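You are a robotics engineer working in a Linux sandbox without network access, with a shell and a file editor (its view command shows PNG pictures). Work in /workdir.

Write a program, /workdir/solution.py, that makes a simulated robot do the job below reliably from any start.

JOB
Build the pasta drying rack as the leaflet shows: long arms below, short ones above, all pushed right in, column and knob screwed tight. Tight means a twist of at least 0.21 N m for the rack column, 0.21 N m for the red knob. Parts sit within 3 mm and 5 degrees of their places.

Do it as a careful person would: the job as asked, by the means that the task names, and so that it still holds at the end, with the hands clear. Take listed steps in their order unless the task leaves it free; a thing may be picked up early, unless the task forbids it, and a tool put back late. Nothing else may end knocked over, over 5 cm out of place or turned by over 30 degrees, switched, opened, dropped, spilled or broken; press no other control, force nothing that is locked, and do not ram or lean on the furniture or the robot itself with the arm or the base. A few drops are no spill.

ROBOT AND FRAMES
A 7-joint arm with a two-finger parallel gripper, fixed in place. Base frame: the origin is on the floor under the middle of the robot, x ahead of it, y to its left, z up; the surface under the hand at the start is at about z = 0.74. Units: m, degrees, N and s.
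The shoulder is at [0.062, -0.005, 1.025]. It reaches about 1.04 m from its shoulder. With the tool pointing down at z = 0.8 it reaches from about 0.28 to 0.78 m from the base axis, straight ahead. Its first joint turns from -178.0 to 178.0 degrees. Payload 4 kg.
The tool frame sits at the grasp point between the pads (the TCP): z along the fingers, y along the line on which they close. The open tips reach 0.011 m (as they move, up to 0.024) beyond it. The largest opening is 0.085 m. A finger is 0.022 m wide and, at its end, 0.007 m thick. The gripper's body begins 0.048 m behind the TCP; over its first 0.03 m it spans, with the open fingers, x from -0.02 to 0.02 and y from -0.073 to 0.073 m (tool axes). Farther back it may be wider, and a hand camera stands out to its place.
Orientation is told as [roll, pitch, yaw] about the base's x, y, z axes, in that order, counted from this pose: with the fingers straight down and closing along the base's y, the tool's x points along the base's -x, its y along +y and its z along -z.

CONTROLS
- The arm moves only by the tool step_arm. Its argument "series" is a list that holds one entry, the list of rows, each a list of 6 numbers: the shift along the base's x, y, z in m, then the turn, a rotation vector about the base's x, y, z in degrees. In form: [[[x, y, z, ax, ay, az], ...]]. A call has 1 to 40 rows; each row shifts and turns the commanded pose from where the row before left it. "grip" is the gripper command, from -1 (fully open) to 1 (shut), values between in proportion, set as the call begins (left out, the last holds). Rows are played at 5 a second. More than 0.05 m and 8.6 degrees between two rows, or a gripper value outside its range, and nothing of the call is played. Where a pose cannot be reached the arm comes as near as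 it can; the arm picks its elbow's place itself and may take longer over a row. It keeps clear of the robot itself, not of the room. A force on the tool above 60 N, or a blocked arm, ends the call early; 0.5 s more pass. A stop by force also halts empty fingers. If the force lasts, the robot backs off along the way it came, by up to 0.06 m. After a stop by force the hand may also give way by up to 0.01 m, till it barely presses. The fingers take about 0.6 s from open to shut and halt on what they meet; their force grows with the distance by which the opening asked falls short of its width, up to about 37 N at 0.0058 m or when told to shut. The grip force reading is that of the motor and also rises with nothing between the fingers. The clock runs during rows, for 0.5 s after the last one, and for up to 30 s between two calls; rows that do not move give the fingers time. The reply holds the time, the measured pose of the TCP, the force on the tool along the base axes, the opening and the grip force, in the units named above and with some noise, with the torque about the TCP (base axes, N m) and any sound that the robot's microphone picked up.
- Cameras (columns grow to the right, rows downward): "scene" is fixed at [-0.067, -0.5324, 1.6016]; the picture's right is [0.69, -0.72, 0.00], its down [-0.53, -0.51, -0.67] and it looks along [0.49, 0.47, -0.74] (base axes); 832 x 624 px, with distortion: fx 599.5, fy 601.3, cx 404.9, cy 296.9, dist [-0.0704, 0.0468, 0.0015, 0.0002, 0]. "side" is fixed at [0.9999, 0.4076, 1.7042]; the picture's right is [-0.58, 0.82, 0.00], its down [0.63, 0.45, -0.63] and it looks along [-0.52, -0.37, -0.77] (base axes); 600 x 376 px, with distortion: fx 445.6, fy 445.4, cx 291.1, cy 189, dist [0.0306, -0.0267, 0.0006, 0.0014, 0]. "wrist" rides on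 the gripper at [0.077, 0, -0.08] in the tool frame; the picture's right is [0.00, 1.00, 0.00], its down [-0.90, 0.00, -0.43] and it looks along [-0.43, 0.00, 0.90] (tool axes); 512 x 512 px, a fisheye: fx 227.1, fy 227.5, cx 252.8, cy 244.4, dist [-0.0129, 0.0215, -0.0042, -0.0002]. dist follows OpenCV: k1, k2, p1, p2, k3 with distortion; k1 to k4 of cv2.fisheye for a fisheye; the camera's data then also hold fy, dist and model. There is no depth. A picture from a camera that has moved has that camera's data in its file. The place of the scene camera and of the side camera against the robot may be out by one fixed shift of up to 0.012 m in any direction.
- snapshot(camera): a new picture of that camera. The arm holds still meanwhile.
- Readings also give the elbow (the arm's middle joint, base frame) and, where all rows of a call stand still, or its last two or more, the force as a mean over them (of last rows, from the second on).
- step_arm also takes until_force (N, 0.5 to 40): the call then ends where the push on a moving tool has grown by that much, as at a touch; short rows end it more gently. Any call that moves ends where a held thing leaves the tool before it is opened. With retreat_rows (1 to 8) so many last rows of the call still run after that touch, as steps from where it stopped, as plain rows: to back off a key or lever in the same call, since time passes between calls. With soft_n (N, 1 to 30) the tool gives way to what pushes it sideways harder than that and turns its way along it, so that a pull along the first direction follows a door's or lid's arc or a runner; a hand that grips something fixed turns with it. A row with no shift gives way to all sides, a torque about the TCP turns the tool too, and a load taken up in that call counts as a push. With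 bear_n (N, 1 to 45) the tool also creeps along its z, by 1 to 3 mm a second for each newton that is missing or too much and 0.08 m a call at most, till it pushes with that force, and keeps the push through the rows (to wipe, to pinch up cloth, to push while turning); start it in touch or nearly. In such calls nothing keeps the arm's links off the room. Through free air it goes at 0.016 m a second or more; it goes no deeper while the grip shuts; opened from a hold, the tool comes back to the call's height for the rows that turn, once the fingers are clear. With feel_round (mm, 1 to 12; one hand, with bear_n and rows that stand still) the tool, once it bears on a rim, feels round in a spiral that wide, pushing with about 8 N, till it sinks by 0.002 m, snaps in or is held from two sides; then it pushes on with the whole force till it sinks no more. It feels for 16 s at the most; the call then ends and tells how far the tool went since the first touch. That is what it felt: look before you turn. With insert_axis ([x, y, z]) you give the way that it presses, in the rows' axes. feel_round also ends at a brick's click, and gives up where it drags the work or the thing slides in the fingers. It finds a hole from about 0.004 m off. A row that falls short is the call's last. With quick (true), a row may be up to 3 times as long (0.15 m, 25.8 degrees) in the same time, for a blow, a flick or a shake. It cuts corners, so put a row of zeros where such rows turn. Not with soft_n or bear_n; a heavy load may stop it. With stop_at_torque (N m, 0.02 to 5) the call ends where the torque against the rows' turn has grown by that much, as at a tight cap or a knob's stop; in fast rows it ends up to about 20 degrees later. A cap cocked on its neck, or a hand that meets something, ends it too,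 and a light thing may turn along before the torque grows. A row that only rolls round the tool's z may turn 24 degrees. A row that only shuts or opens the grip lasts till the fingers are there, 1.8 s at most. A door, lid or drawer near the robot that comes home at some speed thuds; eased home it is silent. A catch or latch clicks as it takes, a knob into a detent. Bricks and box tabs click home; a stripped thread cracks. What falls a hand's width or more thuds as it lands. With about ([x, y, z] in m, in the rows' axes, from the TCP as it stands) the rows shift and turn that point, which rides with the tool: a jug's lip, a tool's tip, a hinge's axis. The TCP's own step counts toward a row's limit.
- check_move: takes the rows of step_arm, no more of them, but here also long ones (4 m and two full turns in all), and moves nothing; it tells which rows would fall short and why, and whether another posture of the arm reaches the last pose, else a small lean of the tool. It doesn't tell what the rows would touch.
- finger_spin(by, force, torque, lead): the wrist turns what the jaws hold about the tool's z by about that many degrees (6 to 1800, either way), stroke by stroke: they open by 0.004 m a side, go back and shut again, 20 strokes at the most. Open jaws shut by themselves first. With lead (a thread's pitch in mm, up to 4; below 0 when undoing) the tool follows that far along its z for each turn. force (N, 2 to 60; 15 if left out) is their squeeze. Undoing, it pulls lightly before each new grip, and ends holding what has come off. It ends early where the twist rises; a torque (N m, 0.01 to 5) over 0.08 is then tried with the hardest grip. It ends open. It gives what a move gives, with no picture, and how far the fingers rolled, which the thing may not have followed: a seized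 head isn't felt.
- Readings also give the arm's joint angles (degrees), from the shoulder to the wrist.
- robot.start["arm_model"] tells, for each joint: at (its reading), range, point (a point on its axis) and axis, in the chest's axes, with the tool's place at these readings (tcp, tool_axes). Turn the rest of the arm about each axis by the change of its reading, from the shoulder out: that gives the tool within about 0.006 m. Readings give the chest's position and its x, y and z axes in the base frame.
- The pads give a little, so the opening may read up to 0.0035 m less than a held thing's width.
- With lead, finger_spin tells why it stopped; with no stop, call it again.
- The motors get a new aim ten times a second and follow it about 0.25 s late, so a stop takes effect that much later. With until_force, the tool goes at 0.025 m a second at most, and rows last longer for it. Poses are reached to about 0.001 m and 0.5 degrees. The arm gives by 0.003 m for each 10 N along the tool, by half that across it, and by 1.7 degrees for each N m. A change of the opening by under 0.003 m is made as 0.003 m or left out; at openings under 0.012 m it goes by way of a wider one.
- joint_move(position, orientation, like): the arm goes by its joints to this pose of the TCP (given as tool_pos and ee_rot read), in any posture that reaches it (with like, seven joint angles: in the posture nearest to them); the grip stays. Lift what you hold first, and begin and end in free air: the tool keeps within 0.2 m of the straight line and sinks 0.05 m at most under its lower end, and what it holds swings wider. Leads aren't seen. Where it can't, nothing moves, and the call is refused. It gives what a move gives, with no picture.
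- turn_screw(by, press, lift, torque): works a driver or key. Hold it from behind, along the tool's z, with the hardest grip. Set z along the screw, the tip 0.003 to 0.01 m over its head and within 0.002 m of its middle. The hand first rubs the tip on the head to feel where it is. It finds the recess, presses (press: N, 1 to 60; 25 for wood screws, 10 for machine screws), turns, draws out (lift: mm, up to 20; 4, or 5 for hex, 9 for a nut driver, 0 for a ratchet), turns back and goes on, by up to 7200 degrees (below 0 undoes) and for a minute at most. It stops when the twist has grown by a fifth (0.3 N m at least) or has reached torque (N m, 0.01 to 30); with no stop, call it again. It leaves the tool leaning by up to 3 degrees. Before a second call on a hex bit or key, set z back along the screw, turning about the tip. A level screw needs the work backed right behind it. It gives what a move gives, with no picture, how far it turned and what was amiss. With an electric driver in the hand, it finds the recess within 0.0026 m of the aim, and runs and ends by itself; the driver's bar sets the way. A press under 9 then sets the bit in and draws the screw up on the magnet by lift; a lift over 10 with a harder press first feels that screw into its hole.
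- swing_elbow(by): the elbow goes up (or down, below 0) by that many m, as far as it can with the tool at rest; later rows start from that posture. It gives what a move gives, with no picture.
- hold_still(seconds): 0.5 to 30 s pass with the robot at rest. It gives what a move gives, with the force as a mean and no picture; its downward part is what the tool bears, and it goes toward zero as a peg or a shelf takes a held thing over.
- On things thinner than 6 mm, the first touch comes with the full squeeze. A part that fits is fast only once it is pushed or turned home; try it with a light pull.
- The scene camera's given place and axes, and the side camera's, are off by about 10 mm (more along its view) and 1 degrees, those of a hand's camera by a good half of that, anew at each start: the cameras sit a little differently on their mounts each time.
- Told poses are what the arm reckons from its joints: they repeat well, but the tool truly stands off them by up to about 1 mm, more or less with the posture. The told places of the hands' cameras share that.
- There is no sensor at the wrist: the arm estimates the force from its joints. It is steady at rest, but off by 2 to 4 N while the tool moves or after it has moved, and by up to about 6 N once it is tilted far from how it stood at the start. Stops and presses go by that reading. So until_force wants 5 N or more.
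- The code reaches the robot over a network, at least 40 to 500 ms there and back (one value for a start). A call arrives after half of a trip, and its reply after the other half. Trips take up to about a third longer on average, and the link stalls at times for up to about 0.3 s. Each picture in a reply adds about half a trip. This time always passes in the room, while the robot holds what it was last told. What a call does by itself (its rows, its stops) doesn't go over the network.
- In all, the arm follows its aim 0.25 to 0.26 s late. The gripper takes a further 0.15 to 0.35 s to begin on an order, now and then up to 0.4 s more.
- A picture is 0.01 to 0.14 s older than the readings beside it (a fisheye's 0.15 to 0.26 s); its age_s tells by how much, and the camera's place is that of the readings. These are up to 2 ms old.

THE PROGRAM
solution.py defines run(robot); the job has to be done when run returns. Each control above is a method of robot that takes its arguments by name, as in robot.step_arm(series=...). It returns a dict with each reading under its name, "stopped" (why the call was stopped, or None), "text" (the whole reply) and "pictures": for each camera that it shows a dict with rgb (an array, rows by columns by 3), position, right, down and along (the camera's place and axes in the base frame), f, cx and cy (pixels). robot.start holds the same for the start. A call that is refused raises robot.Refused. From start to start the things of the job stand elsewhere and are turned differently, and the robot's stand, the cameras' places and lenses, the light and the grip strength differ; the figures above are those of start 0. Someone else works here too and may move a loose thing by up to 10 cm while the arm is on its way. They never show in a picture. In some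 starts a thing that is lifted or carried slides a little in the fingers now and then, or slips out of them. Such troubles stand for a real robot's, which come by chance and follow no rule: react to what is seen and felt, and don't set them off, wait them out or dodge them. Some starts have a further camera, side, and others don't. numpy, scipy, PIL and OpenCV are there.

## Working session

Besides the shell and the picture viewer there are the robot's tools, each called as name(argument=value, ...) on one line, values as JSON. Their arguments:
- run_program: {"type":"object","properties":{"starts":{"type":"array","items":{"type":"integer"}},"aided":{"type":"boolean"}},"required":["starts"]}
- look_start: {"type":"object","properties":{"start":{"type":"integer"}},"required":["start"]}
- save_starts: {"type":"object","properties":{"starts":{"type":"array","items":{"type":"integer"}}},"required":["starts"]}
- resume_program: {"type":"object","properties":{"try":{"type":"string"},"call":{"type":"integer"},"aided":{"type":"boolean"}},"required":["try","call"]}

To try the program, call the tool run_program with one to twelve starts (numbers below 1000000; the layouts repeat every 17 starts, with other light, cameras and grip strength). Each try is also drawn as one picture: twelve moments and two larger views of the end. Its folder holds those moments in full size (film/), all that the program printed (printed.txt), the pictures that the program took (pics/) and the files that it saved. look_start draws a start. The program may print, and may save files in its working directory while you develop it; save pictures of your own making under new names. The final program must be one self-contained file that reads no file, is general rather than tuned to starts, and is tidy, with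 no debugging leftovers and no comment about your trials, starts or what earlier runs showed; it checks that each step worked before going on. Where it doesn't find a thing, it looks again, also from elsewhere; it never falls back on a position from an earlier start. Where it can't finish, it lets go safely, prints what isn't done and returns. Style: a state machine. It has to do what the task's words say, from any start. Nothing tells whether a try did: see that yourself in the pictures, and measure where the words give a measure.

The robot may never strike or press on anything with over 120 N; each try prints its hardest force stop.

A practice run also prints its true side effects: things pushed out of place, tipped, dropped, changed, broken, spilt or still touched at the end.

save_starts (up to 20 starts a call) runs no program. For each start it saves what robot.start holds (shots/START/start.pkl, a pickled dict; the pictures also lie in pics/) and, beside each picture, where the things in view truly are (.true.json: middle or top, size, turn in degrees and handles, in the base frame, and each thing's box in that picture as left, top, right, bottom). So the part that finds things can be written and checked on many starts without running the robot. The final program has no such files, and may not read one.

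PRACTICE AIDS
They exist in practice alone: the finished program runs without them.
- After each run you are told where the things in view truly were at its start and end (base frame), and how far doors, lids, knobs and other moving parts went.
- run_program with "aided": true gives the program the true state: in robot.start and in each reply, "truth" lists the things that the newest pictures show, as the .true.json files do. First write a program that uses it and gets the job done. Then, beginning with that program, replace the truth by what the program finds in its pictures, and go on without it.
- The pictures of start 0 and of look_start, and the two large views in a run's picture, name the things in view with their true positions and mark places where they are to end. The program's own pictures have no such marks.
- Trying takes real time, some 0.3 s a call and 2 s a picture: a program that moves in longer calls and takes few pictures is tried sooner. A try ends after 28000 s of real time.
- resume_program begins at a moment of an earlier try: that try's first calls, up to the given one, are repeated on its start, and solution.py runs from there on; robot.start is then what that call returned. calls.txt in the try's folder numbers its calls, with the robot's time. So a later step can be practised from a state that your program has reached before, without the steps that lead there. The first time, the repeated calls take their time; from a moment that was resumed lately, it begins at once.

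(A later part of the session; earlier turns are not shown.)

```bash
cd /workdir; cat src/40_find.py; cat dev/mk.sh; ls dev; cat dev/n.sh dev/t.sh dev/ed.py
```

```text
# ---------------------------------------------------------------- finding things

class Plan:
    """A square of a level plane, as a grid of cells."""

    def __init__(self, middle, half, cell):
        self.corner, self.cell = np.array(middle) - [half, half, 0.0], cell
        steps = np.arange(int(2 * half / cell)) * cell
        self.points = self.corner + np.stack(np.meshgrid(steps, steps, 0.0, indexing="ij"), -1)[:, :, 0]

    def read(self, grid, points):
        cells = np.clip(np.rint((points - self.corner) / self.cell).astype(int), 0, len(grid) - 1)
        return grid[cells[..., 0], cells[..., 1]]

    def tones(self, view, blend):
        return cv2.GaussianBlur(view.tones_at(self.points, blend).astype(np.float32), (0, 0), 0.8)

    def distance_to(self, mask):
        return cv2.distanceTransform((~mask).astype(np.uint8), cv2.DIST_L2, 5) * self.cell

    def bare(self, view):
        """The cells that a picture shows, and those that are the table's top: wide even areas of the coldest tone."""
        seen = view.sees(self.points, 0.004) & (unit(view.p - self.points)[..., 2] > 0.42)
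        tone = np.where(seen, self.tones(view, WARM), np.float32(9))
        even = seen & (tone - cv2.erode(tone, np.ones((9, 9), np.uint8)) < 0.2)
        count, labels = cv2.connectedComponents((self.distance_to(~even) > 0.02).astype(np.uint8))
        level = np.percentile(tone[seen], 5)
        cold = np.isin(labels, [k for k in range(1, count) if np.median(tone[labels == k]) < level + 0.3])
        return seen, even & ((self.distance_to(cold) < 0.025) | (tone < level + 0.2))


class Room:
    """The table, the loose parts on it, and what the hand has to keep clear of: the rack, the leaflet, the wall."""

    def __init__(self, base):
        self.base, self.table = base, TABLE
        self.plan = Plan(base + [0.3, 0.0, self.table], 1.0, 0.006)
        self.to_tall = self.to_wall = self.to_edge = np.ones(self.plan.points.shape[:2])
        self.taken, self.counts = self.to_tall < 0, 0
        self.loose, self.rack = [], []

    def chart(self, views, anew=True):
        """Maps the table's edge, what is taken up on it, and the big things that stand on it or behind it."""
        plan = self.plan
        looks, votes = self.counts = np.sum([plan.bare(view) for view in views], axis=0) + (0 if anew else self.counts)
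        bare, wide = votes > 0, np.argwhere(plan.distance_to(2 * votes <= looks) > 0.03)[:, ::-1]
        if not len(wide):
            raise Trouble("the table is not in sight")
        top = cv2.fillConvexPoly(np.zeros(bare.shape, np.uint8), cv2.convexHull(wide), 1) > 0
        top = plan.distance_to(top) < 0.035
        behind = np.any([plan.read(top, self.base + (plan.points - self.base) * share)
                         for share in np.linspace(0.2, 1, 30)], axis=0)
        depth = plan.distance_to(bare | ~behind)
        labels = cv2.connectedComponents((depth > 0.04).astype(np.uint8))[1]
        tall = (plan.distance_to(np.isin(labels, labels[depth > 0.125])) < 0.055) & ~bare
        self.to_tall = plan.distance_to(tall) - plan.distance_to(~tall)
        self.to_wall, self.to_edge = plan.distance_to(tall & ~top) - 0.035, plan.distance_to(~top & ~tall)
        self.taken = ~bare & (self.to_edge > 0)

    def renew(self, views):
        """Brings the map of what is taken up in line with new pictures."""
        looks, votes = np.sum([self.plan.bare(view) for view in views], axis=0)
        self.taken = np.where(looks > 1, self.to_edge > 0, self.taken) & (votes == 0)

    def remove(self, part):
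        """Notes that a loose part has left its place; a cradle stays."""
        self.loose = [other for other in self.loose if other is not part]
        if not self.cradled(part):
            self.taken &= part.distance(self.plan.points) > 0.015

    def cradled(self, part):
        heights = np.array([part.base[2], part.top[2]]) - self.table
        return part.shape in HUB_OF and np.abs(heights - part.shape.lies).max() < 0.004

    def floor(self, points):
        """The height of what lies under these points: the table or the foot."""
        return self.table + FOOT.length * any(foot.distance(points).min() < 0 for foot in self.rack[:1])

    def vacant(self, points, parts, nearer):
        """Which points keep clear of the parts, and of the table's edge and the tall things but for so much."""
        return np.all([self.plan.read(self.to_edge - 0.03, points) > -nearer,
                       self.plan.read(self.to_tall, points) > -nearer,
                       *(part.distance(points) > 0.006 for part in parts)], axis=0)

    def clearance(self, points, low):
        """How far points are from the tall things, from the rack and, with low, from the layer of loose parts."""
        height = points[..., 2] - self.table
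        under = points - unit(flat(points - self.base)) * LEAFLET_LEAN * height.clip(0, TALL)[..., None]
        tall = np.minimum(self.plan.read(self.to_tall, under), self.plan.read(self.to_wall, points) + 0.035)
        return np.min([np.maximum(tall, height - TALL), *([height - LOW] if low else []),
                       *(part.gap(points) for part in self.rack)], axis=0)

    def space_round(self, part):
        """A map of the distance to whatever else than this part is on the table."""
        points = self.plan.points
        taken = self.taken & (part.distance(points) > 0.012)
        for other in self.loose + self.rack[:2]:
            if other is not part:
                taken |= other.distance(points) < 0.002
        return self.plan.distance_to(taken)


def standing_match(plan, tone, places, view, shape):
    """How much a part standing at each place would stand out from its surroundings."""
    smear = flat(places - view.p)[:, None] * shape.length / 2 / (view.p[2] - places[0, 2])
    spokes = ring(16)
    inner = places[:, None] + spokes * 0.7 * shape.radius
    outer = places[:, None] + spokes * (shape.radius + 0.006) + smear * np.sign((spokes * smear).sum(2, keepdims=True))
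    inner, outer = np.sort(plan.read(tone, inner)), np.sort(plan.read(tone, outer))
    return (inner[:, 3] + inner.mean(1) - outer[:, -6] - outer.mean(1)) / 2


def lying_match(plan, tone, places, shape, heading, leaning):
    """How much a part lying at each place with this heading would stand out from its surroundings.

    One that may be leaning looks longer or shorter, and one of its ends may touch something.
    """
    along, aside, width = toward(heading), toward(heading + 90), shape.radius - 0.005
    spine = np.outer(np.linspace(-1, 1, 9), along) * (shape.length / 2 - 0.007)
    sides = np.vstack([spine + aside * side * (1.4 * shape.radius + 0.004) for side in (1, -1)])
    ends = (np.outer([-1, -1, 1, 1], along) * (shape.length * (0.6 if leaning else 0.5) + 0.008)
            + np.outer([-1, 1, -1, 1], aside) * width)
    inner, sides, ends = (plan.read(tone, places[:, None] + x) for x in (spine, sides, ends))
    least, ends = (inner[:, 1:-1].min(1), np.sort(ends)[:, 1]) if leaning else (inner.min(1), np.sort(ends)[:, 2])
    return (least + inner.mean(1)) / 2 - np.maximum(np.sort(sides)[:, -6], ends)


def proposals(view, shape, lying, level, allowed, leaning=False):
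    """Allowed places at which the picture may show a part with its middle at that level, the likeliest first."""
    spread = 1.1 * (view.p[2] - level)
    plan = Plan(at_height(view.p, level), spread + 0.1, 0.002)
    places = plan.points[::2, ::2].reshape(-1, 3)
    places = places[(np.linalg.norm(flat(places - view.p), axis=1) < spread) & allowed(places)]
    places = places[view.sees(places)]
    if not len(places):
        return
    tone = plan.tones(view, shape.blend)
    tone = np.clip(tone - np.percentile(plan.read(tone, places), 30), 0.0, 1.2)
    places = places[plan.read(cv2.dilate(tone, np.ones((5, 5), np.uint8)), places) > 0.25]
    if not len(places):
        return
    if lying:
        headings = np.arange(0, 180, 3 if shape.lies else 15)
        matches = np.array([lying_match(plan, tone, places, shape, heading, leaning) for heading in headings])
        match, axes = matches.max(0), np.array([toward(heading) for heading in headings])[matches.argmax(0)]
    else:
        match, axes = standing_match(plan, tone, places, view, shape), np.tile(UP, (len(places), 1))
    while match.max() > 0.25:
        best = match.argmax()
        yield Part(shape, places[best] - axes[best] * shape.length / 2, axes[best]), match[best]
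        match[np.linalg.norm(places - places[best], axis=1) < 0.02] = 0


def lay_on(view, guess, reach, height=1e-5):
    """Fits a part that has kept its height and its slope."""
    return fit([view], guess, (0.02, 0.02, height), (0.001, 0.001, 5 if guess.lying else 0.001), reach=reach)


def warmth(view, part):
    """How much warmer a part looks than the table round it, along nearly all of its middle that is in sight."""
    spine = part.spine(25)
    around, spine = (spine[:, None] + ring(12) * 0.1).reshape(-1, 3), spine[view.sees(spine)]
    if not len(spine):
        return 0.0
    return float(np.percentile(view.tones_at(spine, WARM), 12) - np.percentile(view.tones_at(around, WARM), 15))


def rod_first(view, column):
    """The column turned so that its axis points to the end at which the picture shows the rod."""
    def rod_tone(part):
        spine = part.base + np.outer(np.linspace(0.12, 0.18, 14), part.axis)
        tones = view.tones_at(spine[:, None] + np.outer(np.arange(-9, 10) * 0.002, np.cross(UP, part.axis)), WARM)
        return np.median(tones[:, 5:-5] - np.maximum(tones[:, :-10], tones[:, 10:]), axis=0).max()
    return max(column, column.reversed(), key=rod_tone)


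def worth_of(part, match, view, room):
    """How far a find can be trusted: by its outline, its contrast, and how freely the camera saw it."""
    slant = norm(flat(part.centre - view.p)) / (view.p[2] - room.table)
    spine = part.spine(9)
    hidden = ~view.sees(spine)
    for other in room.rack[1:] if part.shape is not FOOT else []:
        hidden |= other.hides(view.p, spine)
    return part.support * min(1.0, match / 0.6) * (1 - hidden.mean()) - 0.1 * slant


def laid_out(views, room, shape, taken):
    """The likely places of a part that stands or lies in the way in which it is laid out, with their worth."""
    level = room.table + (shape.lies or shape.length / 2)
    for view in views:
        guesses = proposals(view, shape, bool(shape.lies), level, lambda places: room.vacant(places, taken, 0.0))
        for guess, match in islice(guesses, shape.count + 3):
            part = lay_on(view, guess, 6, height=0.003)
            if shape is COLUMN:
                part = lay_on(view, rod_first(view, part), 4, height=0.003)
            yield worth_of(part, match, view, room), part.moved(UP * (level - part.centre[2]))


def find_parts(views, room, wanted):
    """The parts that the pictures show as they are laid out; wanted lists a shape once for each part of it."""
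    found, wanted = [], list(wanted)
    for kinds in ([FOOT], [LONG_ARM], [SHORT_ARM], [COLUMN], [KNOB], [COLLAR, LARGE_HUB, SMALL_HUB], [SLEEVE]):
        ranked = [entry for shape in kinds if shape in wanted for entry in laid_out(views, room, shape, found)]
        for worth, part in sorted(ranked, key=lambda entry: -entry[0]):
            if worth > 0.3 and part.shape in wanted and all(other.distance(part.centre) > 0.006 for other in found):
                found.append(part)
                wanted.remove(part.shape)
    return found


def strayed(view, room, shape, wood):
    """The likely poses of a part that has come to rest in any way, also on or against the foot, with their worth."""
    taken = [part for part in room.loose if not (part.lying and shape in HUB_OF)] + room.rack[1:3]

    def on_table(places):
        return room.vacant(places, taken, 0.02)

    def on_foot(places):
        return on_table(places) & (room.rack[0].distance(places) < shape.length / 2)
    rests = [(True, shape.radius)] + ([] if shape.lies else [(False, shape.length / 2)])
    rests = [(*rest, on_table) for rest in rests] + [(lying, height + FOOT.length, on_foot) for lying, height in rests]
    for lying, height, allowed in rests + [(True, shape.lies, on_table)] * (shape in HUB_OF):
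        guesses = proposals(view, shape, lying, room.table + height, allowed, leaning=bool(shape.lies))
        for guess, match in islice(guesses, shape.count + 8):
            if not shape.lies:
                part = lay_on(view, guess, 6, height=0.003)
            else:
                guess = rod_first(view, lay_on(view, guess, 6)) if shape is COLUMN else guess
                part = fit([view], guess, (0.02, 0.02, 0.005), (8, 8, 5), reach=16, before=room.rack[1:])
            if not shape.lies or warmth(view, part) > 0.6 * wood:
                yield worth_of(part, match, view, room), part


def find_strays(views, room, shape, wood):
    """Places where a part may have come to rest, the likeliest first, each with its possible poses."""
    ranked, places = [entry for view in views for entry in strayed(view, room, shape, wood)], []
    for worth, part in sorted(ranked, key=lambda entry: -entry[0]):
        if worth > 0.1 and not any(part.overlaps(other) for other in room.loose):
            same = [poses for poses in places if norm(flat(poses[0].centre - part.centre)) < 0.025]
            same[0].append(part) if same else places.append([part])
    return places


def fit_mount(views, parts, mount, reach):
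    """Finds how the camera truly sits on the hand, and the table's height, from several views of standing parts."""
    parts, rise = list(parts), 0.0
    prior = np.diag(1 / np.r_[[0.006] * 3, [0.012] * 3, 0.002, [0.03] * 2 * len(parts)])
    for span in [r for r in (16, 16, 10, 6, 6, 4, 3, 2, 2) if r <= reach]:
        rows, misses = [], []
        for view in views:
            view.remount(mount)
            for k, part in enumerate(parts):
                if view.slant(part.centre) > 55:
                    continue
                points, slopes, miss, seen = part.sightings(view, span)
                own = np.kron(np.eye(len(parts))[k], slopes[:, :2])
                row = np.hstack([-slopes @ view.rot, -np.cross(points - view.p, slopes) @ view.rot, slopes[:, 2:], own])
                rows.append(row[seen])
                misses.append(miss[seen])
        step = robust_solve(np.vstack(rows), np.concatenate(misses), prior,
                            np.r_[-mount, -rise, np.zeros(2 * len(parts))], max(0.6, span / 3))
        mount, rise = mount + step[:6], rise + step[6]
        parts = [part.moved(np.r_[shift, step[6]]) for part, shift in zip(parts, step[7:].reshape(-1, 2))]
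    return mount, parts


def socket_match(view, hub, azimuths):
    """How much darker than its rim an open socket would look at each azimuth of a hub's side."""
    def lights(spots, sunk):
        angles = np.radians(azimuths)[:, None] + np.arcsin(spots[:, 0] / hub.shape.radius)
        points = np.stack([np.cos(angles), np.sin(angles), 0 * angles], -1) * (hub.shape.radius - sunk)
        points = (points + np.outer(spots[:, 1] + 0.00125, UP)) @ turn_onto(UP, hub.axis).T + hub.centre
        return np.log(view.colours_at(points)[..., 0] + view.haze)
    rim = lights(np.vstack([ring(12) * 0.0075, ring(12) * 0.009]), 0.0)
    return np.sort(rim)[:, :20].mean(1) - lights(np.vstack([ring(6) * 0.002, ring(12) * 0.0045]), 0.001).mean(1)


def turn_of_arms(view, arms, middle):
    """By how many degrees the arms of a hub stand turned from where they are held to be."""
    spines = np.array([arm.at(s) - middle for arm in arms for s in np.linspace(0.04, arm.shape.length - 0.005, 12)])
    lanes = spines + unit(np.cross(UP, spines)) * np.array([-0.009, -0.005, 0.005, 0.009])[:, None, None]

    def match(angle):
        tones = view.tones_at(middle + lanes @ turn(UP * angle).T, WARM)
        return np.median(tones[1] + tones[2] - tones[0] - tones[3])
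    return max(np.arange(-30, 30, 0.5), key=match)
cd /workdir; cat src/[1-7]*.py dev/tools2.py > solution.py; echo "$1" >> solution.py; [ -n "$2" ] && cat $2 >> solution.py; python3 -m py_compile solution.py; date
b_flip.py
ba0.py
ba1.py
ba2.py
body_arm.py
body_push.py
body_tw.py
body_tw2.py
body_tw3.py
dry.py
dryall.sh
ed.py
exp1.py
geo.py
lib0.py
lib1.py
lib_exp.py
marg.py
mk.sh
mont.py
n.sh
off.py
t.sh
tools.py
tools2.py
vis0.py
#!/bin/sh
# notes of a run: n.sh RUN from to
grep -v "CKPT\|rating" /workdir/runs/$1/notes.txt | awk -v a=$2 -v b=$3 '/^\[/{n=substr($1,2)+0} n>=a && n<=b' | sed "s/np.float64//g; s/'heading': //; s/'lean': //; s/'roll': //; s/, 'length'.*//; s/, /,/g" | cut -c1-${4:-200}
#!/bin/sh
# trace of a run: t.sh RUN from to
awk -v a=$2 -v b=$3 '/^[0-9]/{n=$1+0} n>=a && n<=b' /workdir/runs/$1/trace.txt | grep -v CKPT | sed "s/step_arm //; s/'series': //; s/, /,/g; s/ T \[[^]]*\]//; s/; the commanded pose is now the measured one//; s/out of reach,approached as far as the arm can/OOR/; s/snapshot {'camera': 'wrist'}//; s/\.0,/,/g" | cut -c1-${4:-260}
def sub(f,a,b,n=1):
    s=open(f).read(); assert s.count(a)>=1,(f,a); assert n==0 or s.count(a)==n,(f,a,s.count(a)); open(f,'w').write(s.replace(a,b))
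B,H,V,F,G,J,S=['/workdir/src/'+x+'.py' for x in ('10_base','20_hand','30_view','40_find','50_grip','60_job','70_states')]
```

```bash
cd /workdir; sh dev/n.sh 036_start55 400 600 170; cat dev/off.py; cat dev/tools2.py
```

```text
[400]  study short arm [474.1,222.4,746.3] [-0.576  0.818 -0.004] 0.72 1.05 err ([0.3,1.2,-0.3],0,-2.1)
[400] take short arm [474.1,222.4,746.3] {0,0,0
[403]  seen [0.2,0.5,-0.0] 0.91 0.93
[406]  gripped 0.012 [-0.2,0.3,-0.0] [ 1.03 -2.21  1.55]
[409]  foot [-1.9,0.7,-0.0] 0.77
[409]  far -2.1 1.01 0.8
[411]  in hand [0.5,0.9,0.3] [0.5,0.9,-0.1] 0.2 0.9 0.9 err ([0.5,0.5,-0.8],-1,-2.9) ([-0.0,1.3,-0.7],-1,-3.0)
[411]  hub [-0.7,0.9,-0.3] [-1.6 -0.5] 0.59 az err -1.2 err ([-1.0,-1.2,-0.1],2)
[417]  in 16.3 -7.3 True
[418]  swung -85.7 None
[419]  in 18.4 -6.2 False
[424]  arm out by 0.7 droop -4.6 turn 0.5 0.84 err ([2.1,-1.2,-4.4],-4,-10.4)
[424] take short arm [607.1,33.6,758.4] {0,20,12
[427]  seen [-0.2,-0.3,-0.0] 0.81 1.06
[430]  gripped 0.012 [0.0,-0.1,-0.7] [-0.43 -1.33  1.93]
[432] INJECT drop of short arm at [0.5909,0.0725,0.8251] [-13.8,21.2,-144.1]
[434] TROUBLE the short arm slipped out of the fingers
[441]  study short arm [365.8,237.6,742.6] [-0.618 -0.785  0.049] 0.77 1.0 err ([0.5,0.6,3.4],0,-0.4)
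[441] take short arm [365.8,237.6,742.6] {180,20,10
[442]    route 278 5.4
[444]  seen [1.7,1.1,0.0] 0.79 0.99
[447]  gripped 0.0215 [2.3,-1.3,6.0] [0.5 0.  3.8]
[449] TROUBLE the fingers did not close on the short arm
[449] take short arm [621.4,-1.6,758.4] {0,20,12
[450]    route 278 3.4
[452]  seen [-0.2,-0.6,-0.0] 0.65 0.92
[456]  gripped 0.012 [0.4,-0.3,2.7] [-0.78 -3.12  6.56]
[459]  foot [-0.9,-0.3,-0.0] 0.76
[459]  far 4.2 1.16 -0.9
[461]  in hand [0.2,1.0,0.1] [0.3,1.0,-0.1] 0.1 0.81 0.82 err ([-0.5,-0.2,-0.4],-2,-1.3) ([-0.7,0.8,-0.5],-2,-1.5)
[461]  hub [-1.0,0.5,0.2] [-2.3 -0.2] 0.72 az err -0.4 err ([0.0,-1.7,1.4],3)
[466]  in 9.2 -0.2 True
[467]  swung -94.6 None
[468]  in 11.0 0.2 True
[472]  arm out by 4.5 droop -2.2 turn 0.6 0.91 err ([5.6,1.1,-2.4],-2,-5.4)
[475]  arm out by 4.4 droop -3.4 turn -0.0 0.95 err ([5.6,1.1,-2.4],-2,-5.4)
[478]  regrip 0.94 err ([0.2,-0.3,0.2],-2,-0.2)
[483]  in 13.9 -0.2 True
[484]  swung -0.5 None
[485]  in 14.5 -0.1 True
[489]  arm out by 0.4 droop -1.0 turn 0.1 0.88 err ([1.2,0.2,-1.4],-1,-3.4)
[497]  study short arm [366.0,237.7,743.7] [ 0.62   0.784 -0.03 ] 0.78 0.82 err ([-0.6,-0.4,2.3],0,3.0)
[497] take short arm [366.0,237.7,743.7] {180,10,-10
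[498]    route 278 3.2
[502]  seen [-0.4,0.1,-0.0] 0.8 1.0
[504]  gripped 0.0225 [0.8,-1.0,10.4] [ 2.2 -3.2  3.5]
[506] TROUBLE the fingers did not close on the short arm
[507]    route 278 1.7
[513]  study short arm [621.7,345.1,757.9] [-0.997  0.08  -0.018] 0.0 -0.01 err ([254.8,122.8,-11.9],0,-11.8)
[519]  study short arm [358.2,244.0,743.6] [0.923 0.386 0.015] 0.65 0.92 err ([-0.5,-0.8,2.4],0,0.5)
[519] take short arm [358.2,244.0,743.6] {0,10,10
[520]    route 278 11.2
[520] TROUBLE there is no clear way for the hand
[520] take short arm [358.2,244.0,743.6] {0,10,10
[521]    route 278 11.2
[521] TROUBLE there is no clear way for the hand
[521] take short arm [358.2,244.0,743.6] {0,10,10
[522]    route 278 11.2
[522] TROUBLE there is no clear way for the hand
[522] take short arm [358.2,244.0,743.6] {180,10,0
[523]    route 278 2.8
[526]  seen [0.2,-0.2,0.0] 0.71 0.92
[529]  gripped 0.0 [-0.3,0.1,-0.2] [ 1.75 -1.43  0.68]
[531] TROUBLE the fingers did not close on the short arm
[538]  study short arm [358.4,243.6,744.2] [0.922 0.388 0.012] 0.63 0.94 err ([-0.6,-0.4,1.8],0,0.1)
import sys,pickle,glob,types
sys.path.insert(0,'/workdir/dev')
for f in sorted(glob.glob('/workdir/src/[0-8]*.py')): exec(compile(open(f).read(),f,'exec'))
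np.set_printoptions(precision=3,suppress=True,linewidth=160)
def mm(v): return (np.array(v)*1000).round(1).tolist()
def load(run): return pickle.load(open(glob.glob('/workdir/runs/%03d_*/log.pkl'%run)[0] if isinstance(run,int) else '/workdir/runs/%s/log.pkl'%run,'rb'))
def fake(pic,mount=np.zeros(6)):
    h=types.SimpleNamespace(p=np.array(pic['tool_pos']),rot=Rotation.from_euler('xyz',pic['ee_rot'],degrees=True).as_matrix()@TOOL_DOWN,opening=pic['opening'],mount=mount)
    h.eye_p=np.array([0.0775,0,-0.0799]); h.eye_rot=np.array([[0,1,0],[-0.9026,0,-0.4305],[-0.4305,0,0.9026]]).T
    return h
def mkview(pic,mount=np.zeros(6)): return View(pic,fake(pic,mount))
def draw(v,parts,size=512,box=None,gain=1.0):
    if box is None: box=(0,0,512)
    x,y,n=box
    im=cv2.resize(np.clip(v.rgb[y:y+n,x:x+n]*gain,0,255).astype('uint8'),(size,size),interpolation=cv2.INTER_CUBIC)
    for part in parts:
        A=frame_about(part.axis); P=part.shape.outline((v.p-part.base)@A)[0]@A.T+part.base; ok=v.sees(P)
        for u,k in zip((v.project(P)-[x,y]+.5)*size/n,ok): cv2.circle(im,tuple(u.astype(int)),1,(0,255,0) if k else (255,0,255),-1)
    return im
def sheet(ims,cols,out='/tmp/a.png'):
    ims=list(ims)+[ims[0]*0]*(-len(ims)%cols)
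    cv2.imwrite(out,np.vstack([np.hstack(ims[i:i+cols]) for i in range(0,len(ims),cols)])[...,::-1])
def survey_log(s): return [p for p in load(('018' if s<26 else '019')+'_start%d'%s) if p['cam']=='wrist']
TN={'marble foot':FOOT,'dark foot collar':COLLAR,'large hub':LARGE_HUB,'long rack arm':LONG_ARM,'spacer sleeve':SLEEVE,'small hub':SMALL_HUB,'short rack arm':SHORT_ARM,'rack column':COLUMN}
def tparts(truth):
    out=[]
    for t in truth:
        sh=TN.get(t['name'])
        if sh is None: continue
        c=np.array(t['centre'])
        if sh is COLUMN: a=toward(t['yaw']); out.append(Part(sh,c-a*0.1,a))
        elif sh.lies: a=toward(t['yaw']+90); out.append(Part(sh,c-a*sh.length/2,a))
        else: out.append(Part(sh,at_height(c,t['foot_top_z'][0])))
    return out
def P(t): return Part(SHAPES[t[0]],t[1],t[2])
def lview(p): return mkview(p,p['mount'])
def bycall(log,c): return [p for p in log if p['call']==c][0]
def crop(v,point,n,parts=(),size=400,gain=1.0):
    u=v.project(point); x,y=np.clip((u-n/2).astype(int),0,512-n); return draw(v,parts,size,(x,y,n),gain)
def job_at(run,call):
    class U(pickle.Unpickler):
        def persistent_load(s,k): return None if k in 'npr' else globals()[k[1:]]
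    label,job=U(open('/workdir/runs/%s/ckpt_%d.pkl'%(run,call),'rb')).load(); job.room.plan=Room(job.room.base).plan
    return job
def say(*a): print(*a)
def err(p): return ''


# ---- development only
import pickle as _pk, os as _os, json as _js, traceback as _tb
np.set_printoptions(precision=3, suppress=True, linewidth=160)
class Logged:
    def __init__(s, robot):
        s._r = robot; s.start = robot.start; s.Refused = robot.Refused; s.log = []; s.n = 0; s.last = robot.start; s.truth = robot.start.get('truth'); s.f = open('trace.txt', 'w'); s.notes = open('notes.txt', 'w'); s.job = None; rng = np.random.default_rng(int(abs(sum(robot.start['joint angles']) * 1000 + robot.start['pictures']['wrist']['f'] * 1000))); s.plan = {int(k): rng.uniform() for k in rng.choice(np.arange(1, 17), NDROPS, replace=False)}
    def __getattr__(s, name):
        f = getattr(s._r, name)
        def call(**kw):
            h = s.job and s.job.hand
            if name == 'step_arm' and DROPS and h and h.load and h.load.shape.name == DROPS[0][0] and len(kw['series'][0]) > 8 and 'until_force' not in kw:
                frac = DROPS.pop(0)[1]; rows = kw['series'][0]; still = [[0.0] * 6]
                call(series=[rows[:int(len(rows) * frac)]]); say('INJECT drop at', s.last['tool_pos'], s.last['ee_rot'])
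                call(series=[still], grip=max(-1, 1 - 2 * (h.opening + 0.01) / 0.085)); r = dict(call(series=[still * 3], grip=1.0)); r['stopped'] = 'left the tool'
                return r
            if name == 'step_arm' and h and h.load and len(h.room.rack) in s.plan and len(kw['series'][0]) > 8 and 'until_force' not in kw and _tb.extract_stack()[-4].name == 'travel':
                frac = s.plan.pop(len(h.room.rack)); rows = kw['series'][0]; still = [[0.0] * 6]; k = max(1, int((len(rows) - 5) * frac))
                call(series=[rows[:k][:8]])
                if k > 8: call(series=[rows[8:k]])
                say('INJECT drop of', h.load.shape.name, 'at', s.last['tool_pos'], s.last['ee_rot'])
                call(series=[rows[k:k + 4]], grip=max(-1, 1 - 2 * (h.opening + 0.01) / 0.085)); r = dict(call(series=[still * 3], grip=1.0)); r['stopped'] = 'left the tool'
                return r
            s.n += 1
            try: r = f(**kw)
            except s.Refused as e:
                print(s.n, name, 'REFUSED', e, file=s.f, flush=True); raise
            if r.get('truth'): s.truth = r['truth']
            if 'tool_pos' in r: s.last = r
            a = {k: (v if k != 'series' else (len(v[0]), np.round(np.sum(v[0], 0) * [1e3, 1e3, 1e3, 1, 1, 1], 1).tolist())) for k, v in kw.items() if k not in ('like', 'position', 'orientation')}
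            skip = ('t:', 'tool_pos', 'ee_rot', 'wrist_force', 'torque:', 'opening', 'finger_force', 'joint angles', 'elbow', 'chest', 'joints allow', 'taken', 'mean force')
            extra = ' | '.join(l for l in r['text'].split('\n') if not l.startswith(skip))
            if 'tool_pos' in r: print(s.n, name, a, '-> t', r['t'], r['tool_pos'], r['ee_rot'], 'F', r['wrist_force'], 'T', r['torque'], 'op', r['opening'], r['finger_force'], 'q', [round(x) for x in r['joint angles']], extra, file=s.f, flush=True)
            else: print(s.n, name, a, extra, ('pic %d' % len(s.log)) if name == 'snapshot' else '', file=s.f, flush=True)
            if name == 'snapshot':
                pic = dict(r['pictures'][kw['camera']]); pic.update(call=s.n, cam=kw['camera'], truth=r.get('truth'), **{k: s.last[k] for k in ('tool_pos', 'ee_rot', 'opening')})
                if s.job:
                    h = s.job.hand; tup = lambda p: (SHAPES.index(p.shape), p.base.copy(), p.axis.copy())
                    pic.update(mount=h.mount.copy(), table=h.room.table, rack=[tup(p) for p in h.room.rack], loose=[tup(p) for p in h.room.loose], load=h.load and tup(h.held), where=[f.name for f in _tb.extract_stack()[-7:-2]])
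                s.log.append(pic)
            return r
        return call
    def save(s): _pk.dump(s.log, open('log.pkl', 'wb'))
    def true(s, name): return [t for t in s.truth if name in t['name']]
L = None
def say(*a):
    print('#', *a, file=L.f, flush=True); print('[%d]' % L.n, *a, file=L.notes, flush=True)
def mm(v): return (np.array(v) * 1000).round(1).tolist()
TRUE_NAMES = {'collar': 'dark foot collar', 'column': 'rack column', 'long arm': 'long rack arm', 'short arm': 'short rack arm'}
def err(part):
    ts = [t for t in (L.truth or []) if t['name'] == TRUE_NAMES.get(part.shape.name, part.shape.name)]
    if not ts: return None
    c = part.at(part.shape.extent / 2); t = min(ts, key=lambda t: norm(t['centre'] - c)); d = np.array(t['centre']) - c
    if part.shape.count > 1:
        A = np.column_stack([part.axis, unit(np.cross(UP, part.axis)), UP])
        return mm(d @ A), round(min(t['tilt'], 180 - t['tilt']) - 90), mm(t['foot_top_z'][0] + 0.006 - part.top[2])
    return mm(d), t['tilt']
def true_yaw(shape):
    if not L.truth: return float('nan')
    t = L.true(shape.name)
    if not t: t = [x for p in L.log if p['truth'] for x in p['truth'] if x['name'] == shape.name][-1:]
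    return t[0]['yaw']
class _P(_pk.Pickler):
    def persistent_id(s, o):
        if isinstance(o, type) and globals().get(o.__name__) is o: return 'c' + o.__name__
        if isinstance(o, Shape): return 'c' + [k for k, v in globals().items() if v is o and k.isupper()][0]
        if isinstance(o, Logged): return 'r'
        if isinstance(o, View): return 'n'
        if isinstance(o, Plan): return 'p'
def ckpt(job, label=''):
    if label.startswith('STATE') or ALL_CKPT:
        with open('ckpt_%d.pkl' % L.n, 'wb') as f: _P(f).dump((label, job))
    say('CKPT', label, 't', L.last['t'])
    if UNTIL and label == 'STATE fetch' and len(job.room.rack) >= UNTIL: raise SystemError('until')
def restore(name, call):
    class U(_pk.Unpickler):
        def persistent_load(s, k): return L if k == 'r' else None if k in 'np' else globals()[k[1:]]
    import glob
    L.n = call
    label, job = U(open(glob.glob('/workdir/runs/%s*/ckpt_%d.pkl' % (name, call))[0], 'rb')).load()
    job.room.plan = Room(job.room.base).plan
    return label, job
NDROPS = 0; DROPS = []; UNTIL = 0; RESUME = None; ALL_CKPT = False; BODY = None
def run(robot):
    global L
    L = Logged(robot)
    try:
        if RESUME: label, job = restore(*RESUME)
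        else: label, job = 'STATE survey', Job(L)
        L.job = job
        if BODY: BODY(job)
        else: job.run(getattr(job, label.split()[1]))
    except SystemError: pass
    except Exception: 
        say(_tb.format_exc()); print(_tb.format_exc()[-400:])
    finally: L.save(); print('t', L.last['t'], 'calls', L.n)
```

```bash
cd /workdir; sh dev/t.sh 036_start55 496 560 330; ls runs/036_start55 runs/036_start55/film | head -100
```

```text
496 {(9,[-33.2,-63.7,-9,2.5,4.7,-38.0])} -> t 1132.3 [0.4352,0.1463,0.8299] [-8.5,20.2,-61.4] F [1.6,-1.5,1.7] op 0.0848 0.0 q [3,39,-10,100,-12,57,117] 
497   pic 89
#  study short arm [366,237.7,743.7] [ 0.62   0.784 -0.03 ] 0.78 0.82 err ([-0.6,-0.4,2.3],0,3.0)
# rating -137.1
# take short arm [366,237.7,743.7] {'heading': 180,'lean': 10,'roll': -10,'length': 0.063,'width': None}
498 {(1,[0,0,0,0,0,0.0]),'grip': 0.48235294117647065} -> t 1137.8 [0.4352,0.1463,0.83] [-8.5,20.2,-61.4] F [1.5,-1.5,1.6] op 0.0225 0.1 q [3,39,-10,100,-12,57,117] 
#    route 278 3.2
499 {(40,[76.8,91.9,341.8,-3.4,29.6,-242.1])} -> t 1153.3 [0.5118,0.2392,1.1717] [0.6,-7.2,55.4] F [1.2,-0.5,0.7] op 0.0225 0.1 q [43,26,35,54,-20,99,-140] 
500 {(13,[-129.9,0.2,-362.1,-9.1,18.9,-2.3])} -> t 1156.5 [0.3821,0.2393,0.8101] [10.1,11.5,53.5] F [1.6,-1.7,0.2] op 0.0225 0.1 q [51,42,29,100,-27,60,-136] 
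501 swing_elbow {'by': 0.3} -> t 1157.6 [0.3825,0.239,0.81] [10.1,11.5,53.5] F [1.1,-2,0.7] op 0.0225 0.1 q [48,42,24,100,-23,59,-140] OOR: row 1
502   pic 90
#  seen [-0.4,0.1,-0.0] 0.8 1.0
503 {(3,[-2.2,1.3,-10.3,0,0.1,-0.4])} -> t 1159.0 [0.3801,0.2397,0.7998] [10.1,11.5,53.0] F [2.2,-0.4,0.5] op 0.0225 0.0 q [48,42,23,101,-24,57,-140] 
504 {(6,[-3.8,3.9,-29.7,0,0,0.0]),'until_force': 12} -> t 1160.9 [0.3771,0.2426,0.7805] [10.1,11.5,53.0] F [2.2,-3.2,3.5] op 0.0225 0.0 q [47,44,22,101,-25,55,-139] stopped in row 4: the force on the tool changed by as much as was asked; the commanded pose now lies on the row's line,as far along as the tool got
#  gripped 0.0225 [0.8,-1,10.4] [ 2.2 -3.2  3.5]
505 {(1,[0,0,0,0,0,0.0]),'grip': 0.48235294117647065} -> t 1161.7 [0.3771,0.2426,0.7807] [10.1,11.5,53.0] F [2.1,-3,3.4] op 0.0225 0.1 q [47,44,22,101,-25,55,-139] 
506 {(4,[5.9,-4.5,38.9,0,0.1,0.1])} -> t 1163.0 [0.3836,0.2387,0.8183] [10.2,11.8,53.0] F [0.4,-1.6,-1.5] op 0.0225 0.0 q [48,41,24,99,-23,60,-140] 
# TROUBLE the fingers did not close on the short arm
507 {(1,[0,0,0,0,0,0.0]),'grip': -1.0} -> t 1164.8 [0.3832,0.2388,0.8185] [10.2,11.8,53.4] F [0.1,-1.2,0.0] op 0.0848 0.0 q [48,41,24,99,-23,60,-140] 
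#    route 278 1.7
508 {(29,[-139.6,102.5,163.5,-20.7,-28,84.5])} -> t 1174.9 [0.2438,0.3408,0.9815] [0.4,17.9,140.2] F [1.4,-0.9,1.0] op 0.0848 0.2 q [79,19,6,98,15,71,-119] heard: thud
509   pic 91
510 {(17,[360.8,30.8,-85.7,35.3,13.8,-40.0])} -> t 1188.6 [0.6043,0.3716,0.8962] [-5.5,-20.9,101.2] F [-0.3,-1.1,0.4] op 0.0848 0.1 q [30,47,9,67,-30,59,-90] 
511   pic 92
512 {(20,[-37.9,-27.7,-7.6,-37.3,0.3,119.2])} -> t 1193.7 [0.5662,0.3445,0.8886] [16.1,-15.2,-142.1] F [1.6,-1.5,1.1] op 0.0848 0.1 q [42,64,2,32,13,100,0] 
513   pic 93
#  study short arm [621.7,345.1,757.9] [-0.997  0.08  -0.018] 0.0 -0.01 err ([254.8,122.8,-11.9],0,-11.8)
514 {(19,[-116.6,-160,-51.1,44.2,36.9,86.1])} -> t 1199.2 [0.4498,0.1842,0.8375] [-9.9,16.3,-44.3] F [1.3,-1.2,0.9] op 0.0848 0.0 q [-1,47,-33,89,13,66,104] 
515 swing_elbow {'by': 0.3} -> t 1200.6 [0.4495,0.1845,0.8376] [-9.9,16.3,-44.3] F [1.1,-1.1,1.1] op 0.0848 0.0 q [9,43,-15,90,0,64,115] OOR: row 1
516   pic 94
517 {(11,[-61.9,-73.5,-47.3,21.5,8.2,-40.3])} -> t 1203.9 [0.3872,0.111,0.7906] [-6,39.3,-83.1] F [-0.3,-1.9,0.9] op 0.0848 0.0 q [-28,47,-22,117,-30,41,135] 
518 swing_elbow {'by': 0.3} -> t 1205.0 [0.3877,0.1107,0.7905] [-6,39.3,-83.0] F [-1.2,-1.3,0.5] op 0.0848 0.1 q [-23,46,-16,117,-36,43,141] OOR: row 1
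519   pic 95
#  study short arm [358.2,244,743.6] [0.923 0.386 0.015] 0.65 0.92 err ([-0.5,-0.8,2.4],0,0.5)
# rating -94.5
# take short arm [358.2,244,743.6] {'heading': 0,'lean': 10,'roll': 10,'length': np.float64(0.03),'width': None}
520 {(1,[0,0,0,0,0,0.0]),'grip': 0.48235294117647065} -> t 1209.8 [0.3877,0.1106,0.7904] [-6,39.3,-83.0] F [-1.3,-1.4,0.6] op 0.0215 0.1 q [-23,46,-16,117,-36,43,141] 
#    route 278 11.2
# TROUBLE there is no clear way for the hand
# rating -124.5
# take short arm [358.2,244,743.6] {'heading': 0,'lean': 10,'roll': 10,'length': np.float64(0.03),'width': None}
521 {(1,[0,0,0,0,0,0.0]),'grip': 0.48235294117647065} -> t 1215.2 [0.3877,0.1106,0.7904] [-6,39.3,-83.0] F [-1.4,-1.4,0.6] op 0.0215 0.1 q [-23,46,-16,117,-36,43,141] 
#    route 278 11.2
# TROUBLE there is no clear way for the hand
# rating -154.5
# take short arm [358.2,244,743.6] {'heading': 0,'lean': 10,'roll': 10,'length': np.float64(0.03),'width': None}
522 {(1,[0,0,0,0,0,0.0]),'grip': 0.48235294117647065} -> t 1220.1 [0.3877,0.1106,0.7904] [-6,39.3,-83.0] F [-1.3,-1.3,0.6] op 0.0215 0.0 q [-23,46,-16,117,-36,43,141] 
#    route 278 11.2
# TROUBLE there is no clear way for the hand
# rating -174.0
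# take short arm [358.2,244,743.6] {'heading': 180,'lean': 10,'roll': 0,'length': 0.085,'width': None}
523 {(1,[0,0,0,0,0,0.0]),'grip': 0.48235294117647065} -> t 1225.0 [0.3877,0.1106,0.7904] [-6,39.3,-83.0] F [-1.5,-1.3,0.6] op 0.0215 0.2 q [-23,46,-16,117,-36,43,141] 
#    route 278 2.8
524 {(33,[3.3,147,43.6,-24.3,-27.6,99.7])} -> t 1234.8 [0.3911,0.2583,0.8336] [-0.2,9.1,22.5] F [1,-0.4,2.6] op 0.0215 0.1 q [17,40,-30,99,19,56,148] 
525 swing_elbow {'by': 0.3} -> t 1236.5 [0.3911,0.2582,0.8339] [-0.2,9.1,22.4] F [0,-0.4,1.5] op 0.0215 0.1 q [34,36,-4,100,0,53,165] OOR: row 1
526   pic 96
#  seen [0.2,-0.2,0.0] 0.71 0.92
527 {(3,[0.1,-0.5,-9.8,0.2,0.1,0.5])} -> t 1237.9 [0.3915,0.2573,0.8244] [-0.2,9.1,22.9] F [1.3,-1.3,0.7] op 0.0215 0.1 q [34,37,-4,100,1,52,166] 
528 {(6,[-0.3,0.4,-30.3,0,0,0.0]),'until_force': 12} -> t 1240.1 [0.3909,0.2578,0.7939] [-0.2,9.1,22.9] F [1.8,-1.5,0.6] op 0.0215 0.0 q [29,41,-11,101,7,48,160] 
529 {(1,[0,0,0,0,0,0.0]),'grip': 1.0} -> t 1241.3 [0.3909,0.2578,0.7939] [-0.2,9.1,22.9] F [1.8,-1.4,0.7] op 0.0 32.8 q [29,41,-11,101,7,48,160] 
#  gripped 0.0 [-0.3,0.1,-0.2] [ 1.75 -1.43  0.68]
530 {(1,[0,0,0,0,0,0.0]),'grip': 0.48235294117647065} -> t 1242.5 [0.3909,0.2578,0.7939] [-0.2,9.1,22.9] F [1.7,-1.4,0.7] op 0.022 0.1 q [29,41,-11,101,7,48,160] 
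531 {(5,[0.3,-0.4,50.3,0,-0,0.0])} -> t 1244.0 [0.3918,0.2569,0.8443] [-0.2,9.1,22.9] F [1.1,0,0.8] op 0.022 0.0 q [28,36,-13,99,6,55,160] 
# TROUBLE the fingers did not close on the short arm
532 {(1,[0,0,0,0,0,0.0]),'grip': -1.0} -> t 1246.0 [0.3915,0.2575,0.8444] [-0.2,9.2,22.9] F [0.6,-0.4,0.8] op 0.0853 0.0 q [28,36,-13,99,6,55,160] 
533 {(12,[89.7,-116.6,138.8,1.9,8.7,-62.9])} -> t 1249.3 [0.4807,0.141,0.9831] [0,18,-39.7] F [2.1,-1.7,0.6] op 0.0853 0.0 q [8,30,-1,82,-13,81,134] 
534   pic 97
535 {(8,[-8.5,79.7,-154.5,-12.1,10.4,17.4])} -> t 1260.2 [0.4723,0.2202,0.828] [-16.6,20,-27.9] F [2.9,-1.7,0.9] op 0.0853 0.0 q [24,53,0,70,-5,82,132] 
536   pic 98
537 {(14,[-85.7,-110.8,-37.9,20.8,6.6,-59.8])} -> t 1264.2 [0.3864,0.1093,0.7906] [-6.1,39.2,-82.6] F [-0.1,-1.6,0.2] op 0.0853 0.1 q [-15,44,-4,117,-44,49,149] 
538   pic 99
#  study short arm [358.4,243.6,744.2] [0.922 0.388 0.012] 0.63 0.94 err ([-0.6,-0.4,1.8],0,0.1)
539 {(1,[0,0,0,0,0,0.0]),'grip': -1.0} -> t 1267.8 [0.3865,0.1093,0.7907] [-6,39.2,-82.6] F [-0.1,-1.6,0.2] op 0.0853 0.1 q [-15,44,-4,117,-44,49,149] 
540 {(14,[109.4,36,350,-26.1,-9.4,-78.0])} -> t 1271.6 [0.4961,0.1461,1.1405] [-0.1,24.9,-161.4] F [0.4,-1.6,0.9] op 0.0853 0.1 q [38,2,20,93,-1,61,2] 
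541 swing_elbow {'by': 0.3} -> t 1272.4 [0.4961,0.1461,1.1403] [-0.1,24.9,-161.4] F [0.5,-1.6,0.8] op 0.0853 0.1 q [38,2,20,93,-1,61,2] OOR: row 1
runs/036_start55:
calls.txt
ckpt_0.pkl
ckpt_109.pkl
ckpt_117.pkl
ckpt_127.pkl
ckpt_129.pkl
ckpt_137.pkl
ckpt_151.pkl
ckpt_153.pkl
ckpt_160.pkl
ckpt_173.pkl
ckpt_175.pkl
ckpt_182.pkl
ckpt_196.pkl
ckpt_198.pkl
ckpt_205.pkl
ckpt_218.pkl
ckpt_220.pkl
ckpt_227.pkl
ckpt_241.pkl
ckpt_243.pkl
ckpt_25.pkl
ckpt_250.pkl
ckpt_253.pkl
ckpt_261.pkl
ckpt_268.pkl
ckpt_276.pkl
ckpt_283.pkl
ckpt_297.pkl
ckpt_299.pkl
ckpt_307.pkl
ckpt_316.pkl
ckpt_318.pkl
ckpt_32.pkl
ckpt_325.pkl
ckpt_329.pkl
ckpt_338.pkl
ckpt_346.pkl
ckpt_355.pkl
ckpt_357.pkl
ckpt_364.pkl
ckpt_378.pkl
ckpt_380.pkl
ckpt_388.pkl
ckpt_39.pkl
ckpt_392.pkl
ckpt_400.pkl
ckpt_407.pkl
ckpt_41.pkl
ckpt_422.pkl
ckpt_424.pkl
ckpt_431.pkl
ckpt_434.pkl
ckpt_441.pkl
ckpt_449.pkl
ckpt_457.pkl
ckpt_470.pkl
ckpt_475.pkl
ckpt_487.pkl
ckpt_489.pkl
ckpt_497.pkl
ckpt_506.pkl
ckpt_519.pkl
ckpt_520.pkl
ckpt_521.pkl
ckpt_522.pkl
ckpt_53.pkl
ckpt_531.pkl
ckpt_538.pkl
ckpt_61.pkl
ckpt_70.pkl
ckpt_72.pkl
ckpt_81.pkl
film
film.png
log.pkl
notes.txt
pics
printed.txt
solution.py
trace.txt

runs/036_start55/film:
00_0s.png
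01_46s.png
02_97s.png
03_129s.png
04_169s.png
05_327s.png
06_452s.png
07_564s.png
08_698s.png
09_865s.png
10_1065s.png
11_1272s.png
```

```bash
cd /workdir; for r in runs/03[0-6]_*; do awk -v r=$r '/INJECT/{inj=1} /TROUBLE the .* slipped/{ if(!inj) print r, $0; inj=0}' $r/notes.txt 2>/dev/null; done; ls runs | tail -50 | tr '\n' ' '
```

```text
runs/031_start8 [234] TROUBLE the long arm slipped out of the fingers
runs/034_start46 [177] TROUBLE the long arm slipped out of the fingers
runs/034_start46 [364] TROUBLE the short arm slipped out of the fingers
runs/035_start44 [32] TROUBLE the collar slipped out of the fingers
runs/035_start44 [367] TROUBLE the short arm slipped out of the fingers
runs/036_start51 [374] TROUBLE the short arm slipped out of the fingers
runs/036_start52 [64] TROUBLE the column slipped out of the fingers
runs/036_start52 [80] TROUBLE the column slipped out of the fingers
runs/036_start54 [53] TROUBLE the column slipped out of the fingers
runs/036_start54 [81] TROUBLE the column slipped out of the fingers
runs/036_start57 [33] TROUBLE the collar slipped out of the fingers
runs/036_start62 [267] TROUBLE the long arm slipped out of the fingers
019_start32 019_start33 020_start1 020_start7 021_start1 021_start7 022_start1 022_start2 022_start3 022_start4 023_start2 024_start2 025_start2 026_start1 026_start3 026_start6 027_start1 028_start1 029_start1 030_start1 031_start8 032_start8 033_start34 034_start35 034_start36 034_start38 034_start39 034_start43 034_start46 035_start41 035_start44 035_start45 035_start47 035_start48 035_start49 035_start50 035_start60 035_start63 036_start51 036_start52 036_start53 036_start54 036_start55 036_start56 036_start57 036_start58 036_start59 036_start61 036_start62 036_start65 
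```

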